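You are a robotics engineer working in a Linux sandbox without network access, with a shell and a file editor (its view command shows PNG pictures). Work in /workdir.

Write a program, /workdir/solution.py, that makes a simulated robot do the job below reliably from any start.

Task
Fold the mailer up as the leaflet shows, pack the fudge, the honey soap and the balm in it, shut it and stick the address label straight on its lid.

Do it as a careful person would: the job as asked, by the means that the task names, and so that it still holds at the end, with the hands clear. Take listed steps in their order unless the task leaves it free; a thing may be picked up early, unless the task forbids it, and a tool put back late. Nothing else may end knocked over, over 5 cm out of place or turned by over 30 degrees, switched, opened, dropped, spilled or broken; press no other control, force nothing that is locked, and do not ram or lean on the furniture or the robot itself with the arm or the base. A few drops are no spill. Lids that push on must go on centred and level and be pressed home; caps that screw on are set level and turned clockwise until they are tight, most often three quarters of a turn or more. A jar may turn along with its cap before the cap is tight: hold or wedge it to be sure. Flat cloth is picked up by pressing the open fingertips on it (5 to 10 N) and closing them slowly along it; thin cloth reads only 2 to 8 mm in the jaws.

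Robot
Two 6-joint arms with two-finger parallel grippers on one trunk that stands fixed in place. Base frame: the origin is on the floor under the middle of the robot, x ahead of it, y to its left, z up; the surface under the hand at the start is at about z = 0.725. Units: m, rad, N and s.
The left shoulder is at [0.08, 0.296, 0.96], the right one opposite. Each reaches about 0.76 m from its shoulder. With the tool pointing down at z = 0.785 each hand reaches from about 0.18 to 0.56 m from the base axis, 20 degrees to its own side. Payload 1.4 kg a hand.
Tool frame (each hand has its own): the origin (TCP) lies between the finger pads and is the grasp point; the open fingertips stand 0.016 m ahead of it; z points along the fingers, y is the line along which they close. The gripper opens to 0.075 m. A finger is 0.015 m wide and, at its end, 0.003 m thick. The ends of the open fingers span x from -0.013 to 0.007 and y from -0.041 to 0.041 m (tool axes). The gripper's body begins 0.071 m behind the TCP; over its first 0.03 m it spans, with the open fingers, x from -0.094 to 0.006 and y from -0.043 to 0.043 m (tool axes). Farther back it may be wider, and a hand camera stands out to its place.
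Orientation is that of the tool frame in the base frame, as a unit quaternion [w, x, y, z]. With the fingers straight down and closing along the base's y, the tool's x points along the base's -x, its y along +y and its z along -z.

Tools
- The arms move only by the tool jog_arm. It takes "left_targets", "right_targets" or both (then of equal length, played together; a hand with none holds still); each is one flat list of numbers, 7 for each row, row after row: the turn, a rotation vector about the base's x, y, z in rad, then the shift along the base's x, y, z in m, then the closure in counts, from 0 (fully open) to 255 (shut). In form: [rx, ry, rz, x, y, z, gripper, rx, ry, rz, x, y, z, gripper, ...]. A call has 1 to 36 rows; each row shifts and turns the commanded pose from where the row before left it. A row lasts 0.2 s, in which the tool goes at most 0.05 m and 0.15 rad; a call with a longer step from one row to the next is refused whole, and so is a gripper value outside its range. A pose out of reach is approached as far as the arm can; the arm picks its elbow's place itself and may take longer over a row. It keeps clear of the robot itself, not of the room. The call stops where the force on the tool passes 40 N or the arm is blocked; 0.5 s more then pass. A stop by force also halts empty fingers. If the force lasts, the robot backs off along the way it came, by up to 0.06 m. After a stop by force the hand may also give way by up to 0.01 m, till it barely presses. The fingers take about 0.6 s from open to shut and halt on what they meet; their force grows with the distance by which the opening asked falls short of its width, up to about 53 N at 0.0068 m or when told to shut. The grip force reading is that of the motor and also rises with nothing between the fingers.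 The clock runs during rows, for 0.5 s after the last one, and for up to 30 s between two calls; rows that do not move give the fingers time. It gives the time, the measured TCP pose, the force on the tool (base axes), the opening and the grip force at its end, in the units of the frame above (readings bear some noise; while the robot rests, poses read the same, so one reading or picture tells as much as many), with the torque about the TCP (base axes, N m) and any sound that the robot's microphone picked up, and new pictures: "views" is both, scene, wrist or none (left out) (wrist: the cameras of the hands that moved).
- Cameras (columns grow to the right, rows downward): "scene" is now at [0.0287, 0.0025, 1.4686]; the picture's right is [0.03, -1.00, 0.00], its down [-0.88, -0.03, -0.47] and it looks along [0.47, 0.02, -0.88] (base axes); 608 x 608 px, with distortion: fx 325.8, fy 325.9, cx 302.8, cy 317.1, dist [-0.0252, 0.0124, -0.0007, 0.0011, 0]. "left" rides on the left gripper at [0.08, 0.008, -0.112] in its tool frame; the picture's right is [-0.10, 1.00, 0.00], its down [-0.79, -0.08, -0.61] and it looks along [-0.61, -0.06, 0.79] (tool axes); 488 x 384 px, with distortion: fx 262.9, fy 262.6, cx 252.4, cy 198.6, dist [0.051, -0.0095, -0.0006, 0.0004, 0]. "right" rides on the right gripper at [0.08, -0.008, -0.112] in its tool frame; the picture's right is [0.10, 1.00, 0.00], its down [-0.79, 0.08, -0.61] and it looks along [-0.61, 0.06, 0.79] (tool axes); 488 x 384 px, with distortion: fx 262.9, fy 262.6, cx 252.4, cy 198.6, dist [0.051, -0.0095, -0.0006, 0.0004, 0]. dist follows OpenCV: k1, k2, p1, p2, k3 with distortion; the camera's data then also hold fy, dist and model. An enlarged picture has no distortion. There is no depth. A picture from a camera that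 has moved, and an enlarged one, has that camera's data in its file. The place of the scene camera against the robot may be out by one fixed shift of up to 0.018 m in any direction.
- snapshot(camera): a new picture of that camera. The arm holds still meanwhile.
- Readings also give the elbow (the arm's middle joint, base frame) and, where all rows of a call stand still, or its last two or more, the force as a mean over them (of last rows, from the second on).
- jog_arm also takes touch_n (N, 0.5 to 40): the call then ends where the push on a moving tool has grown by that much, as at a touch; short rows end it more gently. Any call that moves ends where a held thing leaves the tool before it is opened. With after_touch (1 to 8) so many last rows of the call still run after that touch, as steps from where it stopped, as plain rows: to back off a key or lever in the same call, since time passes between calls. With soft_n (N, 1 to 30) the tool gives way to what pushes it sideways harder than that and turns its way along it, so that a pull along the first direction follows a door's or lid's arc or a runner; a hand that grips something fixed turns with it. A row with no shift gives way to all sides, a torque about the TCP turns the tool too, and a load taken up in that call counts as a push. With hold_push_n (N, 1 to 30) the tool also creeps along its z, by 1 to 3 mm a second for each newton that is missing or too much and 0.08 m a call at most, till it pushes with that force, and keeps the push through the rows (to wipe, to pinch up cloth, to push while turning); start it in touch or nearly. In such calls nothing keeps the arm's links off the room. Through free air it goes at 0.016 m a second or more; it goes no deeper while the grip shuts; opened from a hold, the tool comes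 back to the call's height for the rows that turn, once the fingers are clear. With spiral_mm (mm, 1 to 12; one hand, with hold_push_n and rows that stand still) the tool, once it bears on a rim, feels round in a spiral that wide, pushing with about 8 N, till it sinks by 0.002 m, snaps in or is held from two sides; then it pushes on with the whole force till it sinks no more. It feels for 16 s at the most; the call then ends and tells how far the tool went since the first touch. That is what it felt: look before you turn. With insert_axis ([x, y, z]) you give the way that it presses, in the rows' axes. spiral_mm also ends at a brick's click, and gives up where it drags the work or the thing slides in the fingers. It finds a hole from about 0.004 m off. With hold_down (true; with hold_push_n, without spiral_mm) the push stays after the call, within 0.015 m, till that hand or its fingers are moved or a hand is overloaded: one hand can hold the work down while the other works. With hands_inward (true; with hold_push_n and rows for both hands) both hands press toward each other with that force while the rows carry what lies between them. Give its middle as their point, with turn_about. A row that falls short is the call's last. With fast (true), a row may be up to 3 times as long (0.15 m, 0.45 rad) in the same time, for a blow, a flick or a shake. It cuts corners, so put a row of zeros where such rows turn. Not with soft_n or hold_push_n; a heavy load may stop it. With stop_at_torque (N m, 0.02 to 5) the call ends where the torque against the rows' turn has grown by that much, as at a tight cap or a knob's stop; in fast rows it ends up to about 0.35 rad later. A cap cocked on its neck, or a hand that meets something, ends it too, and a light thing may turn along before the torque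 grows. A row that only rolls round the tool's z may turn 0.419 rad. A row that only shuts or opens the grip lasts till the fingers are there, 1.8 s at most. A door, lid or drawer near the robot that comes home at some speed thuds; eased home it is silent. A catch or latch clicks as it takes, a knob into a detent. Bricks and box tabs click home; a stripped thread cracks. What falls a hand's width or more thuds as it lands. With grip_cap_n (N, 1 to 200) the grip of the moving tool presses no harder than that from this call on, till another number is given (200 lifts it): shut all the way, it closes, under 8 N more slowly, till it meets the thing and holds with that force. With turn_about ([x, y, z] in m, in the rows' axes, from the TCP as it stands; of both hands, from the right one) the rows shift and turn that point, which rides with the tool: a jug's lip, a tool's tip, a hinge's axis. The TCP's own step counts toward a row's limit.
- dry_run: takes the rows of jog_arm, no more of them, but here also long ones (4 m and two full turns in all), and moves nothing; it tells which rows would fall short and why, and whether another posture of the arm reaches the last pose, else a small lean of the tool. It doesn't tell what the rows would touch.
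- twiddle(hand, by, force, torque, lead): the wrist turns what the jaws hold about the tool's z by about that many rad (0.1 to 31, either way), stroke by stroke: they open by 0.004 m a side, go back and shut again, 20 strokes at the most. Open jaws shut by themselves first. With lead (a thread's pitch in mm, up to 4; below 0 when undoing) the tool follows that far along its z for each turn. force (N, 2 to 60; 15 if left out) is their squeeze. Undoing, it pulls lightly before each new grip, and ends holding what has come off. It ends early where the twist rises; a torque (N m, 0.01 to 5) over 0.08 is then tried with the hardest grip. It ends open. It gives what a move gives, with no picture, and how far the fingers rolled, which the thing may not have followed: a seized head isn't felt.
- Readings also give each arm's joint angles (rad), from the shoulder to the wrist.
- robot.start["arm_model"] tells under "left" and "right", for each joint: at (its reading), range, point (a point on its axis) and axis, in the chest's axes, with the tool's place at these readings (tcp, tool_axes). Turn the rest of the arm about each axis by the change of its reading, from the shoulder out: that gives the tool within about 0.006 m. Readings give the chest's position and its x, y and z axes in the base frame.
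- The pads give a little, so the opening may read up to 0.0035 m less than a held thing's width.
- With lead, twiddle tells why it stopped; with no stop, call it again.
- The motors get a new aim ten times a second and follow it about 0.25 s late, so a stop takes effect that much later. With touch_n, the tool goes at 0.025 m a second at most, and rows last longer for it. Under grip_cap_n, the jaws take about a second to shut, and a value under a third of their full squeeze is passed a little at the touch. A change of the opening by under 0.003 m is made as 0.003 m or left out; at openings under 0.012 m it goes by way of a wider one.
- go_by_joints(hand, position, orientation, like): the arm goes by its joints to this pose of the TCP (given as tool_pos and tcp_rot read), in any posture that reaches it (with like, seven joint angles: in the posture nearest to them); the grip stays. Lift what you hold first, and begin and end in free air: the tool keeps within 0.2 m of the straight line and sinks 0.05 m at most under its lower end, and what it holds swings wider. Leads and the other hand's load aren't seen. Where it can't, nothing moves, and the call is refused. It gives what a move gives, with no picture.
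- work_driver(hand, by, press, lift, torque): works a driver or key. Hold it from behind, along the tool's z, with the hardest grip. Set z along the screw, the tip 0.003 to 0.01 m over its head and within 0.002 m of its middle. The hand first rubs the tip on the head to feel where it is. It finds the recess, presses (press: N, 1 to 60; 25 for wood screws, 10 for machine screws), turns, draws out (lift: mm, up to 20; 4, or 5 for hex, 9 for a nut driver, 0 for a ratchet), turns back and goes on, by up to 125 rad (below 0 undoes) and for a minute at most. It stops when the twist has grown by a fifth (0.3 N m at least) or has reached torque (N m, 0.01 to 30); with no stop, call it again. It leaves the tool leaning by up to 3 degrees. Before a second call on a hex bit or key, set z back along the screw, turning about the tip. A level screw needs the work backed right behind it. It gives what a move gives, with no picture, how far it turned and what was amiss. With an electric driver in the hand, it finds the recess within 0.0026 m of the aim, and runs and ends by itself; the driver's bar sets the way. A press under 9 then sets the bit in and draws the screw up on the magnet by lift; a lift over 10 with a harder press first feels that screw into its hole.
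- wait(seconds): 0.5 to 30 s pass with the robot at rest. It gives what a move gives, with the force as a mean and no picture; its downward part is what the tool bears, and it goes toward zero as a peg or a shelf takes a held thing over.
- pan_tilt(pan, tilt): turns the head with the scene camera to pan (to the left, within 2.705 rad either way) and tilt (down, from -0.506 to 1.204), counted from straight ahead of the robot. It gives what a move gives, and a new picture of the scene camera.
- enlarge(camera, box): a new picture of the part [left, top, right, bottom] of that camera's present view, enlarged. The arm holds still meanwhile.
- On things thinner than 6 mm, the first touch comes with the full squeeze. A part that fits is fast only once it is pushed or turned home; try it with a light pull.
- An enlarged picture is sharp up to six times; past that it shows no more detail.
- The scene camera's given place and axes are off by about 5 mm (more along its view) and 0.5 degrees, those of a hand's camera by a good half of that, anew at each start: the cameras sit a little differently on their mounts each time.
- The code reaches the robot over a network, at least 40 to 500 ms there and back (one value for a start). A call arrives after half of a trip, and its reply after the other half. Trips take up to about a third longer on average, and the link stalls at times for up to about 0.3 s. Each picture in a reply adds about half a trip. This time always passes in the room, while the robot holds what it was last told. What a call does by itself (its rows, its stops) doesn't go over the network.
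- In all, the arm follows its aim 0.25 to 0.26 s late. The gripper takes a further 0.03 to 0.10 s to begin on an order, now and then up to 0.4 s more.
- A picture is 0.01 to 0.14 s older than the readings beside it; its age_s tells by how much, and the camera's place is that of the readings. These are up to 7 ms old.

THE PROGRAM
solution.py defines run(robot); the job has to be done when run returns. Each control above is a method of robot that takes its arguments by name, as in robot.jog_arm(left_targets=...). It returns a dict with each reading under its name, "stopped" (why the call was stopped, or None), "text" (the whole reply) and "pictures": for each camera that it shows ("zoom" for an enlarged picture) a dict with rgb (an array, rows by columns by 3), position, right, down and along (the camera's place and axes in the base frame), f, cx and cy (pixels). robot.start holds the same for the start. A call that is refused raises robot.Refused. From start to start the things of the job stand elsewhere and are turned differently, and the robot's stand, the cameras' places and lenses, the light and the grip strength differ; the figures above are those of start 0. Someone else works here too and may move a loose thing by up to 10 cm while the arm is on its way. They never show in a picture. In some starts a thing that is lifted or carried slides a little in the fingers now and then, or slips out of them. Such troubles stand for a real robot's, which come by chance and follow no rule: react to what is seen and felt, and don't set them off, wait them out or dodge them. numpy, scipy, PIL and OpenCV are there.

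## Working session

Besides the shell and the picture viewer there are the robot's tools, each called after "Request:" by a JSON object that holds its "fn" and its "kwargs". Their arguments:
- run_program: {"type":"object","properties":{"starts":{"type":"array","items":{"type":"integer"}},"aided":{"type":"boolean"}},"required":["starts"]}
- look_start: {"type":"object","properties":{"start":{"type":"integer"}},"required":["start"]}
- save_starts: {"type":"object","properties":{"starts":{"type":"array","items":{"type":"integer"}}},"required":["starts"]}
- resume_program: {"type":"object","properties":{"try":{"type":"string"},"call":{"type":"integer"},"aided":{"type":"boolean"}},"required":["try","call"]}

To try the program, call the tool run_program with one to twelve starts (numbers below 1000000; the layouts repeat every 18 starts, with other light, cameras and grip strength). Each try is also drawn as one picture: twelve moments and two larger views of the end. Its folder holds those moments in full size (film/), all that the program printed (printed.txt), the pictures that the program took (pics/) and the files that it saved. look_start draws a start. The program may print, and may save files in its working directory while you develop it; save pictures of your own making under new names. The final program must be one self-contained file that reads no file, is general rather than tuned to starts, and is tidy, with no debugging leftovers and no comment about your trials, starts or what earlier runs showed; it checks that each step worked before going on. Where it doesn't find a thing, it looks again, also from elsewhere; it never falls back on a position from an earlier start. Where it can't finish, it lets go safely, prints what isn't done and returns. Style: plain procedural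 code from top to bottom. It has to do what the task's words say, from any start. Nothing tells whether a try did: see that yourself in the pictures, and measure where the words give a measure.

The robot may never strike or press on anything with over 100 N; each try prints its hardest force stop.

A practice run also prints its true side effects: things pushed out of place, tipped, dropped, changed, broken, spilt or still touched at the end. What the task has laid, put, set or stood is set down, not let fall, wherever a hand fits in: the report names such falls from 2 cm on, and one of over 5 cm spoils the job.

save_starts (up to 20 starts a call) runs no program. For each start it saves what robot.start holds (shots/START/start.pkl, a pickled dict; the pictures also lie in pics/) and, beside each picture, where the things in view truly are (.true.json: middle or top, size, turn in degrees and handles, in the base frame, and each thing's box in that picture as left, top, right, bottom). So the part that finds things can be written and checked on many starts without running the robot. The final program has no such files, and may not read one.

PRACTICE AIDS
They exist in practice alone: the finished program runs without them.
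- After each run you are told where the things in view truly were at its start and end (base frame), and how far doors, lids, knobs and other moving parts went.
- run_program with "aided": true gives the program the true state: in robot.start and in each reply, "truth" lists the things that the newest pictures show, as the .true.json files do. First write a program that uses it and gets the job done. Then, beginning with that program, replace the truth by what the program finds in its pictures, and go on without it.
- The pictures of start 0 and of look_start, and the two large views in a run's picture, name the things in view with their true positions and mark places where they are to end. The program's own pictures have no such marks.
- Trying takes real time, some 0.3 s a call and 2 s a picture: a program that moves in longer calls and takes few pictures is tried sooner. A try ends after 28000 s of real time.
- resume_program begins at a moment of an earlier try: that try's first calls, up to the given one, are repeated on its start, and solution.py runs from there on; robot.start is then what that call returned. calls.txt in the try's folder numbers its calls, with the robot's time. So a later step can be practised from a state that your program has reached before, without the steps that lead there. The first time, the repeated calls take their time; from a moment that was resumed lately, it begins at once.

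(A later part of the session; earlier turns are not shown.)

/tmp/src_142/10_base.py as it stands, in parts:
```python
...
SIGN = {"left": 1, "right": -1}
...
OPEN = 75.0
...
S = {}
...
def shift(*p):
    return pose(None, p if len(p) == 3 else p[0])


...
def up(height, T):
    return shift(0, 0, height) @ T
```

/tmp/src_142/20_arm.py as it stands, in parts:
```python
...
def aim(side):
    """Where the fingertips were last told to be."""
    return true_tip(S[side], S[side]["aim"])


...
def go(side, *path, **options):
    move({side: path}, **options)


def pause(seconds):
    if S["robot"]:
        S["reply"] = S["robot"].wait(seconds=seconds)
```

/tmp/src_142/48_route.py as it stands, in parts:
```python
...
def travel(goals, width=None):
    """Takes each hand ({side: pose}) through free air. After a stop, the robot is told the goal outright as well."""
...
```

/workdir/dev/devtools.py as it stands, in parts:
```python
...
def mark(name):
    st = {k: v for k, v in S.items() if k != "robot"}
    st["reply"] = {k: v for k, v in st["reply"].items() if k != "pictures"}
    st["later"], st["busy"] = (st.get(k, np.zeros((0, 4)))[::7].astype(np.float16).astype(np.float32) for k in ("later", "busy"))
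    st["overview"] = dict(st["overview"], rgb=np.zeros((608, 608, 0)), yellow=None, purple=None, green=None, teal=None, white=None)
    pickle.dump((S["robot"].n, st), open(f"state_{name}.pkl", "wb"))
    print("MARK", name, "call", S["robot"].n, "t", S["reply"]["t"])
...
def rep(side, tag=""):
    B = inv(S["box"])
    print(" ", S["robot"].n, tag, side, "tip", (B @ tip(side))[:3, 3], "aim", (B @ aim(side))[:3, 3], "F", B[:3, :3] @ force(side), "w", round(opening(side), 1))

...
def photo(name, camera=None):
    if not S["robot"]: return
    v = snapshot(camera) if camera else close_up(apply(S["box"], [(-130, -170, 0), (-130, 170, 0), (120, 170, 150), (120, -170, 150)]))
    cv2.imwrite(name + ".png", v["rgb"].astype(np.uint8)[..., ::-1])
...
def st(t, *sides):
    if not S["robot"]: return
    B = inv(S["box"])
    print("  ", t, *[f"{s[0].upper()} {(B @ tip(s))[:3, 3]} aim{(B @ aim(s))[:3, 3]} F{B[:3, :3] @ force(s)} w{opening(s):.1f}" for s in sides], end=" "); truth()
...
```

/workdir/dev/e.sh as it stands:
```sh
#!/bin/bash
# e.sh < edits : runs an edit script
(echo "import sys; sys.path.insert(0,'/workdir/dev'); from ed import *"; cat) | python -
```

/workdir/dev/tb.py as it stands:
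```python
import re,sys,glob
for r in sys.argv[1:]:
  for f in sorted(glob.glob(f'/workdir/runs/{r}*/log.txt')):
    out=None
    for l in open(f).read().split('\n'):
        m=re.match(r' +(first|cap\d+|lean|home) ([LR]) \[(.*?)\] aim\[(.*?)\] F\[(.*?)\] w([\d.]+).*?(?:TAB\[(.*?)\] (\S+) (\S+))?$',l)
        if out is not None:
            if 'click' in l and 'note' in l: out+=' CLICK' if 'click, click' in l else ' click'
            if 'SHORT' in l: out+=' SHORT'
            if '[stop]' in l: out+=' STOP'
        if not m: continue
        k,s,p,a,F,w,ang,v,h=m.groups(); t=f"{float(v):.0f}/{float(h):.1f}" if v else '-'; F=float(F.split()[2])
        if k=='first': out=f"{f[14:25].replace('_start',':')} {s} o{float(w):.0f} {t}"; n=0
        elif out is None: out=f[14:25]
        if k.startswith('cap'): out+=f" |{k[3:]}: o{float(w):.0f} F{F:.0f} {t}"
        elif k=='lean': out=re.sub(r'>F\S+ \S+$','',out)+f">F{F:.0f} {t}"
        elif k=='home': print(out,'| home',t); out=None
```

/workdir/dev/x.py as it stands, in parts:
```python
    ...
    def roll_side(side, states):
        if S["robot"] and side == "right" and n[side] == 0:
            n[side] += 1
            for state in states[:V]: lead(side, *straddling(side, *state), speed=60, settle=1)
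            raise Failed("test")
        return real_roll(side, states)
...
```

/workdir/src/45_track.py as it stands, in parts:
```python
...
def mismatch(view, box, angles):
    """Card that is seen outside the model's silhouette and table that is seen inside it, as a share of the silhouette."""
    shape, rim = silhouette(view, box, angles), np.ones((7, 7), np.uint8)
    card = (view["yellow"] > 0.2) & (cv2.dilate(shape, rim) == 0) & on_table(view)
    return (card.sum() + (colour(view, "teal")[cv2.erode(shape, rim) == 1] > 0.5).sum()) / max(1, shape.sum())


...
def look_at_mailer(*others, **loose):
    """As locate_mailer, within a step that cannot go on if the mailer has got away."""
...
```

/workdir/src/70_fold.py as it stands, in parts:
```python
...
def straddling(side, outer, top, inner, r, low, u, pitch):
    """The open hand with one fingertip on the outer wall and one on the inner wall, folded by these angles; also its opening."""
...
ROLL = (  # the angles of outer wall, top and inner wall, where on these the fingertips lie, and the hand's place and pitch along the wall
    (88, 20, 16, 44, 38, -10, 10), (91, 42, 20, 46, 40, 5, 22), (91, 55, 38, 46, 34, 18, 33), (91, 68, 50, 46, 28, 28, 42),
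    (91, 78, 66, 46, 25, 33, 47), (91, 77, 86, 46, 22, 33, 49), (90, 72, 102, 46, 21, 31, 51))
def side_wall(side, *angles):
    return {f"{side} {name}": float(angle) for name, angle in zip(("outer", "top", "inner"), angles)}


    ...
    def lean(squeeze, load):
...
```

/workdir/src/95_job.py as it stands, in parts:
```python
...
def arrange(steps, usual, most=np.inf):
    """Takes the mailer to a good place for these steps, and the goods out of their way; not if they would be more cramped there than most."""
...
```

```bash
cd /workdir && grep -h "  place" runs/130*/log.txt runs/142*/log.txt | sed -E 's/.*\] ([0-9.inf]+) staying.*/\1/' | sort -g | tail -n 25 | tr '\n' ' '; dev/e.sh <<'E'
cut('''    outer = S["angles"][f"{side} outer"]''','''def roll_side(''','''    sprung = S["angles"][f"{side} outer"] < 78
    states = ROLL[1 if sprung else 4:]
    T, width = straddling(side, *states[0])
    T = shift(SIGN[side] * 42 * sprung * S["box"][:3, 1]) @ T
    travel({side: T @ shift(0, 0, -65)}, OPEN if sprung else width)
    go(side, T, speed=100, settle=1)
    st("regained", side); photo("regained")  #D
    roll_side(side, states[:1] + states)


''')
rep('''        return mismatch(view, box, angles), box, angles
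''','''        angles.update({name: min(angles[name], 93.0) for name in ("front", "back") if name in angles})
        return mismatch(view, box, angles), box, angles
''')
rep('''def arrange(steps, usual, most=np.inf):''','''def arrange(steps, usual, most=600):''')
E
V=5 python dev/build.py x 142_start54 rears 142_start55 rears 142_start62 rears
```

```text
2.9 2.9 2.9 2.9 2.9 3.0 3.0 3.5 4.3 4.3 4.4 4.4 4.6 5.2 5.9 6.1 9.1 9.2 14.2 38.0 38.0 46.6 48.7 354.0 531.1 resume 142_start54 call 296
resume 142_start55 call 288
resume 142_start62 call 318
```

Request:
{"fn": "resume_program", "kwargs": {"try": "142_start54", "call": 296, "aided": true}}

```text
start 54: the program ran to its end; ended at 930 s after 238 calls; force stops 1, the hardest at 43 N; side effects: none; picture: runs/146_start54/film.png
truly, at the start (base frame, m): mailer middle [0.406, -0.031, 0.726], turned -90.0 degrees; fudge middle [0.55, 0.192, 0.734], turned 158.0 degrees; mailer inside top [0.41, -0.031, 0.728], turned -90.0 degrees; honey soap middle [0.38, 0.367, 0.734], turned -55.0 degrees; balm middle [0.502, 0.295, 0.734], turned 175.0 degrees; address label middle [0.464, -0.336, 0.8], turned -123.0 degrees; mailer front wall middle [0.318, -0.031, 0.726], turned to 0.0 degrees (shut 90.0, open 0.0); mailer right front ear middle [0.319, -0.146, 0.726], turned to -0.0 degrees (shut 90.0, open 0.0); mailer left inner wall middle [0.405, 0.164, 0.726], turned to 0.0 degrees (shut 90.0, open 0.0); mailer left front ear middle [0.319, 0.084, 0.726], turned to -0.0 degrees (shut 90.0, open 0.0); mailer left wall top middle [0.405, 0.129, 0.726], turned to 0.0 degrees (shut 90.0, open 0.0); mailer right outer wall middle [0.406, -0.156, 0.726], turned to -0.0 degrees (shut 90.0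, open 0.0); mailer left outer wall middle [0.406, 0.094, 0.726], turned to -0.0 degrees (shut 90.0, open 0.0); mailer right wall top middle [0.406, -0.19, 0.726], turned to 0.0 degrees (shut 90.0, open 0.0); mailer right inner wall middle [0.406, -0.225, 0.726], turned to 0.0 degrees (shut 90.0, open 0.0); mailer back wall middle [0.494, -0.03, 0.726], turned to -0.0 degrees (shut 90.0, open 0.0)
truly, at the end (base frame, m): mailer middle [0.407, 0.049, 0.726], turned -87.0 degrees; fudge middle [0.559, 0.454, 0.734], turned 136.0 degrees; mailer inside top [0.411, 0.049, 0.728], turned -87.0 degrees; honey soap middle [0.38, 0.367, 0.734], turned -55.0 degrees; balm middle [0.507, 0.365, 0.734], turned 176.0 degrees; address label middle [0.464, -0.336, 0.8], turned -123.0 degrees; label feeder middle [0.498, -0.358, 0.762], turned -123.0 degrees; mailer left lid wing middle [0.48, 0.157, 0.841], turned to 12.6 degrees (shut 90.0, open 0.0); mailer left wall top middle [0.403, 0.139, 0.79], turned to 87.2 degrees (shut 90.0, open 0.0); mailer left outer wall middle [0.403, 0.142, 0.758], turned to 89.6 degrees (shut 90.0, open 0.0); mailer left inner wall middle [0.404, 0.135, 0.759], turned to 92.1 degrees (shut 90.0, open 0.0)
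truly, parts that move: mailer front wall turns from 90 (shut) to 0 (open) degrees: 0 at the start, 0 to 92.4 on the way, 89.7 at the end; mailer right front ear turns from 90 (shut) to 0 (open) degrees: -0 at the start, -0 to 90 on the way, 89.5 at the end; mailer left inner wall turns from 90 (shut) to 0 (open) degrees: 0 at the start, 0 to 113 on the way, 92.1 at the end; mailer left front ear turns from 90 (shut) to 0 (open) degrees: -0 at the start, -0.6 to 150.6 on the way, 90 at the end; mailer left wall top turns from 90 (shut) to 0 (open) degrees: 0 at the start, 0 to 98 on the way, 87.2 at the end; mailer right outer wall turns from 90 (shut) to 0 (open) degrees: -0 at the start, -0 to 90.4 on the way, 89.6 at the end; mailer left outer wall turns from 90 (shut) to 0 (open) degrees: -0 at the start, -0 to 90.4 on the way, 89.6 at the end; mailer right wall top turns from 90 (shut) to 0 (open) degrees: 0 at the start, 0 to 99.4 on the way, 83.6 at the end
FAILED fold the left ears and side wall the left tabs did not click home
FAILED fold the left ears and side wall stopped in row 5 (left hand): the force on the tool passed its limit at 43 N (the readings are from 
FAILED fold the right side wall test
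ALL DONE
```

```bash
cd /workdir && grep -A135 "Could not fold the left ears and side wall: the left tabs" runs/146_start54/log.txt | grep -v "^   lean" | sed -E 's/ aim\[[^]]*\]//g; s/(Lbe|Lfe|Rbe|Rfe)=[0-9]+ ?//g' | cut -c1-200 | head -n 90; python dev/tb.py 146
```

```text
Could not fold the left ears and side wall: the left tabs did not click home.
T 361  box[405, 16, 726],-88,0 B=86 F=90 Li=109 Lw=39 Lo=90 Lt=70 L=-26 T=-1 TAB[89.9, 69.5, 109.1] 85.47 2.91
   look 0.007 False
  SEEN stock [410.    8.7] 2.3 lw=41 b=88 l=-30 lbe=92 rbe=93 f=91 lfe=88 rfe=88 lo=89 lt=72 li=98
T 368  box[405, 16, 726],-88,0 Lw=39 Lt=70
   look 0.0068 False
   handle R [-57.7 -40.5  24.3] F[-2.5 -2.2 12.7] w2.1 T 377  box[404, 16, 726],-88,0 B=85 F=90 Li=109 Lo=90 Lt=69 Ro=8 TAB[89.9, 69.4, 109.0] 85.25 2.93
  SEEN  [409.4  10.1] 2.5 lw=42 b=87 l=-30 lbe=92 rbe=93 f=92 lfe=88 rfe=88 lo=89 lt=68 li=98
   detour left (0, 0, 60) (0, 1) 3 0
   regained L [66.1 67.7 64.9] F[-7.5  2.6 22.6] w37.1 T 385  box[409, 16, 726],-89,0 B=87 F=89 Li=65 Lo=52 Lt=54 L=-30 Ro=8 TAB[52.1, 53.9, 65.2] 67.02 67.45
   (91, 78, 66) L [60.5 69.6 54.3] F[-5.   2.4 32.2] w36.7 T 387  box[409, 16, 726],-89,0 B=87 F=89 Li=65 Lw=-2 Lo=52 Lt=54 L=-30 TAB[52.2, 53.9, 65.2] 66.90 67.40
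   [stop] 388 stopped in row 5 (left hand): the force on the tool passed its limit at 43 N (the readings are from after the stop); the commanded pose is now the mea
Could not fold the left ears and side wall: stopped in row 5 (left hand): the force on the tool passed its limit at 43 N (the readings are from after the stop); the commanded pose is now the measured 
T 389  box[410, 17, 727],-89,0 B=81 F=89 Li=64 Lw=12 Lo=52 Lt=53 L=-28 Ro=8 TAB[51.5, 52.8, 63.6] 68.40 70.71
   detour left (-70, 0, 0) (0, 1) 23 21
   look 0.0065 False
  SEEN stock [410.8  12.3] 3.5 lw=11 b=81 l=-29 lbe=89 rbe=92 f=91 lfe=88 rfe=88 lo=50 lt=51 li=54 rw=17
T 401  box[405, 19, 726],-87,0 Li=63 Lw=12 Lo=51 Lt=53 TAB[51.4, 52.8, 63.0] 68.66 71.41
   look 0.0061 False
   handle R [-57.8 -40.7  24.8] F[2.3 0.4 9.4] w2.1 T 409  box[407, 20, 726],-86,0 B=79 F=90 Li=63 Ro=8
  SEEN  [411.9  13.6] 3.8 lw=13 b=80 l=-30 lbe=90 rbe=93 f=91 lfe=88 rfe=88 lo=51 lt=51 li=61 rw=11
   regained L [  3.4 116.   69.2] F[-1.7  0.5  1. ] w74.5 T 417  box[404, 21, 726],-85,0 F=90 Li=63 Lw=12 Lo=52 Lt=53 Ro=8 TAB[51.9, 52.6, 62.8] 68.17 71.63
   (91, 42, 20) L [ 7.1 73.  60.7] F[-1.4  4.4  1.9] w68.9 T 419  box[405, 21, 727],-86,0 F=90 Li=62 Lw=12 Lo=90 Lt=52 Ro=8 TAB[90.4, 52.0, 62.4] 29.57 41.74
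   (91, 42, 20) L [ 6.7 72.4 62.9] F[ 2.9  3.7 -4.1] w68.9 T 420  box[405, 21, 728],-86,1 F=91 Li=62 Lw=12 Lo=90 Lt=52 Ro=8 TAB[90.4, 52.0, 62.4] 29.57 41.74
   (91, 55, 38) L [12.7 67.4 50.2] F[ 1.1  2.1 -2.2] w62.3 T 421  box[407, 19, 726],-87,0 B=83 F=90 Li=62 Lo=90 Lt=52 Ro=8 TAB[90.3, 52.0, 62.4] 29.64 41.86
   (91, 68, 50) L [25.6 68.3 38.9] F[-0.1  1.8  1.7] w53.2 T 422  box[408, 18, 726],-88,0 B=83 F=90 Li=66 Lo=89 Lt=56 Ro=8 TAB[88.8, 56.3, 66.5] 34.71 34.79
   (91, 78, 66) L [35.2 73.8 28.9] F[-0.7  1.4  3.1] w37.4 T 423  box[409, 17, 726],-88,0 B=83 F=90 Li=79 Lo=88 Lt=68 Ro=8 TAB[87.7, 67.9, 79.4] 53.08 14.81
   (91, 77, 86) L [36.6 80.4 25.2] F[ 0.5 -0.3  3.5] w22.4 T 424  box[409, 17, 726],-88,0 B=83 F=90 Li=91 Lo=90 Lt=75 Ro=8 TAB[90.3, 74.8, 90.6] 70.72 4.23
   (90, 72, 102) L [34.4 85.2 26.2] F[1.2 3.1 0.9] w14.0 T 425  box[408, 18, 727],-88,0 B=83 F=90 Li=108 Lo=90 Lt=69 Ro=8 TAB[90.4, 68.6, 107.9] 83.16 3.03
MARK rolledleft call 425 t 756.8
   first L [34.5 87.3 25.4] F[-0.5  3.4  2.7] w11.2 T 426  box[408, 18, 726],-88,0 B=83 F=90 Li=111 Lo=90 Lt=69 Ro=8 TAB[90.4, 69.3, 110.7] 87.03 2.86
   look 0.0059 False
   cap50 L [32.2 87.5 28.9] F[ 1.6 -0.1  0.5] w8.4 T 434  box[413, 7, 728],-86,1 B=83 F=90 Li=113 Lw=12 Lo=90 L=-26 Ro=8 T=-1
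   cap25 L [34.6 86.8 22.2] F[-8.3  1.1 23.3] w8.8 T 442  box[416, 4, 726],-86,0 B=83 F=90 Li=113 Lw=12 Lo=90 L=-26 Ro=8 T=-1
   cap17 L [35.  86.5 21.9] F[-4.2  1.5 20.3] w9.1 T 444  box[416, 4, 726],-86,0 B=83 F=90 Li=107 Lw=12 Lo=90 L=-26 Ro=8 T=-1
   [note] 446 heard: click, click
   cap12 L [35.1 85.7 21.1] F[-6.9  2.3 27.8] w9.5 T 446  box[416, 4, 726],-86,0 B=83 F=90 Li=100 Lw=12 Lo=90 L=-26 Ro=8 T=-1
   cap3 L [35.  86.3 20.4] F[-4.2  0.8 20.8] w9.5 T 447  box[416, 4, 726],-87,0 B=87 F=90 Li=94 Lw=12 Lo=90 L=-26 Ro=8 T=-1
   home L [34.8 85.5 19.4] F[-4.3  0.8 24.1] w9.5 T 449  box[416, 4, 726],-87,0 B=88 F=90 Li=89 Lw=12 Lo=90 L=-26 Ro=8 T=-1
   look 0.0061 False
  SEEN  [416.7   3. ] 2.0 lw=8 b=89 l=-28 rbe=95 f=88 rfe=88 rw=6
T 454  box[411, 11, 726],-89,0 Lw=12 Lt=90
clicks 2
cpu 34.6 MARK lside call 454 t 796.5
  place [414.9  30.2   0. ] 0.7 staying 6.9 76 []
   look 0.0058 False
  SEEN  [415.8  27.9] 1.6 lw=8 b=90 l=-28 rbe=95 f=88 rfe=88 rw=5
T 464  box[410, 35, 726],-89,0 Li=90 Lw=12 Lo=90 Lt=89
   look 0.0063 False
   wall L [-21.7  94.7  31. ] F[-2.   1.6 11.7] w9.1 T 471  box[411, 33, 726],-88,0 B=88 F=90 Li=91 Lw=12 Lo=90 Lt=89 L=-26 Ro=7
  SEEN  [416.3  24.5] 3.0 lw=8 b=91 l=-30 rbe=96 f=88 rfe=88 rw=3
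   tilted L [-21.  107.3  30.4] F[1.8 1.  7.5] w9.1 T 472  box[412, 42, 764],-88,24 B=88 F=90 Li=91 Lw=12 Lo=90 Lt=89 L=-26 Ro=7
   under R [ -16.  -179.7  112.8] F[ 0.6 -0.6 -1.8] w0.0 T 474  box[412, 42, 764],-88,24 B=88 F=90 Li=91 Lw=12 Lo=90 Lt=89 Ro=7
   lowered R [ -13.9 -158.6   90.1] F[ 1.7 -0.5  0.2] w0.0 L [-22.9  94.9  31.1] F[ 0.   0.1 13.5] w9.1 T 478  box[410, 33, 729],-89,1 F=90 Li=91 Lo=90 Lt=90 Ri=4 Ro=47 Rt=5
   look 0.0072 False
   raised R [ -14.6 -131.8  110.6] F[ 3.  -1.6 -2.7] w0.0 L [-23.8  90.4  31.1] F[ 0.6 -0.3 13.5] w9.1 T 481  box[410, 33, 729],-89,1 F=90 Li=91 Lo=90 Lt=90 Ri=4 Ro=66 Rt=5
  SEEN  [415.7  28.6] 2.1 lw=8 b=89 l=-27 rbe=92 f=91 rfe=88 rw=2 ro=66 rt=6 ri=7
Could not fold the right side wall: test.
T 487  box[413, 37, 726],-87,0 B=88 F=90 Li=91 Lo=90 Lt=90 Ri=43 Ro=90 Rt=99
   detour right (0, 0, 60) (0, 1) 15 9
   look 0.0067 False
  SEEN stock [408.8  38.4] -0.9 lw=9 b=91 l=-30 rbe=93 f=93 rfe=88 rw=-2 ro=52 rt=45 ri=43
T 497  box[404, 44, 726],-91,0 Li=91 Lw=13 Lo=90 Lt=88
   look 0.007 False
   wall L [-23.   91.   34.3] F[ 0.5 -1.1 12.7] w8.8 T 503  box[404, 42, 726],-91,0 B=88 F=90 Li=92 Lw=13 Lo=90 Lt=88 L=-26 Ri=22
  SEEN  [409.1  36. ] -0.5 lw=9 b=90 l=-27 rbe=93 f=93 rfe=88 ro=51 rt=47 ri=36
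   regained R [   1.6 -112.4   65.1] F[1.7 0.4 1. ] w74.9 T 505  box[404, 42, 726],-91,0 F=90 Li=92 Lo=90 Lt=88 Ri=24 Ro=52 Rt=67
   (91, 42, 20) R [  6.3 -74.   67.1] F[-1.6 -3.   1.9] w68.9 T 507  box[404, 42, 726],-91,0 F=90 Li=92 Lo=90 Lt=88 Ri=23 Ro=85 Rt=58
   (91, 42, 20) R [  6.3 -72.8  66.2] F[-0.4 -2.3  2.4] w68.9 T 508  box[404, 42, 726],-91,0 F=90 Li=92 Lo=90 Lt=88 Ri=23 Ro=88 Rt=58
   (91, 55, 38) R [ 15.5 -66.7  47.9] F[-0.2 -1.6 -2.1] w62.3 T 509  box[405, 43, 727],-90,0 B=88 F=90 Li=92 Lo=90 Lt=88 Ri=26 Ro=90 Rt=73
   (91, 68, 50) R [ 25.3 -68.9  40.2] F[-1.4 -0.9  2.7] w52.5 T 510  box[406, 43, 726],-90,0 B=88 F=90 Li=92 Lo=90 Lt=88 Ri=30 Ro=90 Rt=87
   (91, 78, 66) R [ 35.3 -74.4  30.2] F[-2.3 -2.2  2.3] w35.7 T 511  box[407, 44, 726],-89,0 B=88 F=90 Li=92 Lo=90 Lt=88 Ri=45 Ro=90 Rt=99
   (91, 77, 86) R [ 37.7 -78.3  26.9] F[-4.7 -3.8  8.7] w25.5 T 512  box[407, 44, 726],-89,0 B=88 F=90 Li=92 Lo=90 Lt=88 Ri=60 Ro=90 Rt=99 TAB[90.4, 98.8, 60.3] 63.87 3.46
   [stop] 513 stopped in row 3 (right hand): the held thing left the tool; the commanded pose is now the measured one
   [note] 513 heard: click, click
   (90, 72, 102) R [ 33.5 -84.9  21.5] F[ 0.5 -0.5  2. ] w15.0 T 514  box[408, 46, 726],-89,0 B=89 F=90 Li=92 Lo=90 Lt=88 Ri=98 Ro=90 Rt=81 TAB[89.6, 81.2, 98.1] 85.90 1.60
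MARK rolledright call 514 t 902.4
   first R [ 33.7 -85.7  21.3] F[ 0.4 -1.1  4.8] w11.2 T 515  box[408, 46, 726],-89,0 B=89 F=90 Li=92 Lo=90 Lt=88 Ri=98 Ro=90 Rt=82 TAB[90.4, 82.3, 98.0] 87.00 1.37
   look 0.007 False
   cap3 R [ 28.2 -87.2  21.8] F[-0.7 -2.2  3.3] w9.5 T 522  box[409, 50, 727],-89,0 B=89 F=90 Li=92 L=-26 Ri=98 Ro=90 Rt=82 TAB[90.4, 82.3, 98.1] 87.11 1.37
   home R [ 28.7 -87.1  18.3] F[-6.  -4.3 25.3] w9.5 T 528  box[410, 52, 726],-89,0 B=89 F=90 Li=92 L=-26 Ri=97 Ro=90 Rt=83 TAB[90.4, 83.3, 97.1] 87.09 1.25
   look 0.007 False
  SEEN  [412.6  43. ] 2.5 lw=11 b=91 l=-28 f=91 rw=-1
T 534  box[407, 49, 726],-87,0 Li=92 Lw=13 Lo=90 Lt=87
clicks 2
cpu 18.7 MARK rside call 534 t 930.3
146:54 L o11 87/2.9 |50: o8 F0 ->F25 - |25: o9 F23 ->F27 - |17: o9 F20 ->F27 - CLICK |12: o10 F28 - |3: o10 F21 ->F24 - | home -
146:54 R o11 87/1.4 |3: o10 F3 87/1.4>F26 87/1.3 | home 87/1.2
```

```bash
cd /workdir && dev/e.sh <<'E'
rep('''    sprung = S["angles"][f"{side} outer"] < 78
''','''    look_at_mailer(side_wall(side, 52, 46, 50))
    sprung = S["angles"][f"{side} outer"] < 78
''')
E
for f in runs/142*/log.txt runs/130*/log.txt; do echo -n "$(echo $f | cut -c6-16 | sed s/_start/:/) "; for k in Lt Rt; do echo -n "$k $(awk '/MARK rside/,0' $f | grep -o "$k=[0-9]*" | cut -d= -f2 | sed -n '1p;$p' | tr '\n' ' ')"; done; echo; done | paste - - -
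```

```text
142:53 Lt 92 88 Rt 94 92 	142:54 Lt Rt 	142:55 Lt Rt 
142:56 Lt 93 89 Rt 92 90 	142:57 Lt 93 89 Rt 95 92 	142:58 Lt 93 89 Rt 95 92 
142:59 Lt 93 90 Rt 95 92 	142:60 Lt 92 89 Rt 95 92 	142:61 Lt 93 90 Rt 95 90 
142:62 Lt Rt 	142:63 Lt 90 86 Rt 95 92 	142:64 Lt 93 89 Rt 93 91 
130:36 Lt 90 86 Rt 95 92 	130:37 Lt 91 88 Rt 94 92 	130:38 Lt 93 88 Rt 95 92 
130:39 Lt 93 89 Rt 95 92 	130:40 Lt 93 89 Rt 95 92 	130:41 Lt 93 89 Rt 95 92 
130:42 Lt 92 90 Rt 95 92 	130:43 Lt 93 89 Rt 95 90 	130:44 Lt 89 85 Rt 95 92 
130:46 Lt 90 86 Rt 95 92 	130:47 Lt 93 89 Rt 95 92 	130:52 Lt 93 87 Rt 95 91 
```

```bash
cd /workdir && dev/e.sh <<'E'
rep('''    def lean(squeeze, load):
        go(side, 0.0, grip_cap_n=squeeze, settle=2)
        st(f"cap{squeeze}", side)  #D
        for''','''    def lean(load):
        for''')
cut('''    for _ in range(3):
        if S["clicks"] == clicks:''','''    pause(2)
    st("home", side)''','''    for squeeze in (50, 25, 17, 12, 8, 5) * 3:
        if S["clicks"] > clicks:
            break
        if squeeze == 50:
            go(side, spot, speed=30)
        go(side, 0.0, grip_cap_n=squeeze, settle=4)
        st(f"cap{squeeze}", side)  #D
        lean(18 if squeeze == 50 else 25)
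    go(side, spot, speed=30)
    go(side, 18.0, grip_cap_n=200, settle=1)
    st("cap0", side)  #D
    lean(23)
''')
rep('''    go(side, 50.0, settle=1, grip_cap_n=200)
    go(side, aim(side) @ shift(0, 0, -60), up(60''','''    go(side, 50.0, settle=1)
    go(side, aim(side) @ shift(0, 0, -60), up(60''')
rep('''    if S["robot"]: mark("rolled" + side)  #D
''','')
E
V='(None,2)' python dev/build.py a
```

```text
(no output)
```

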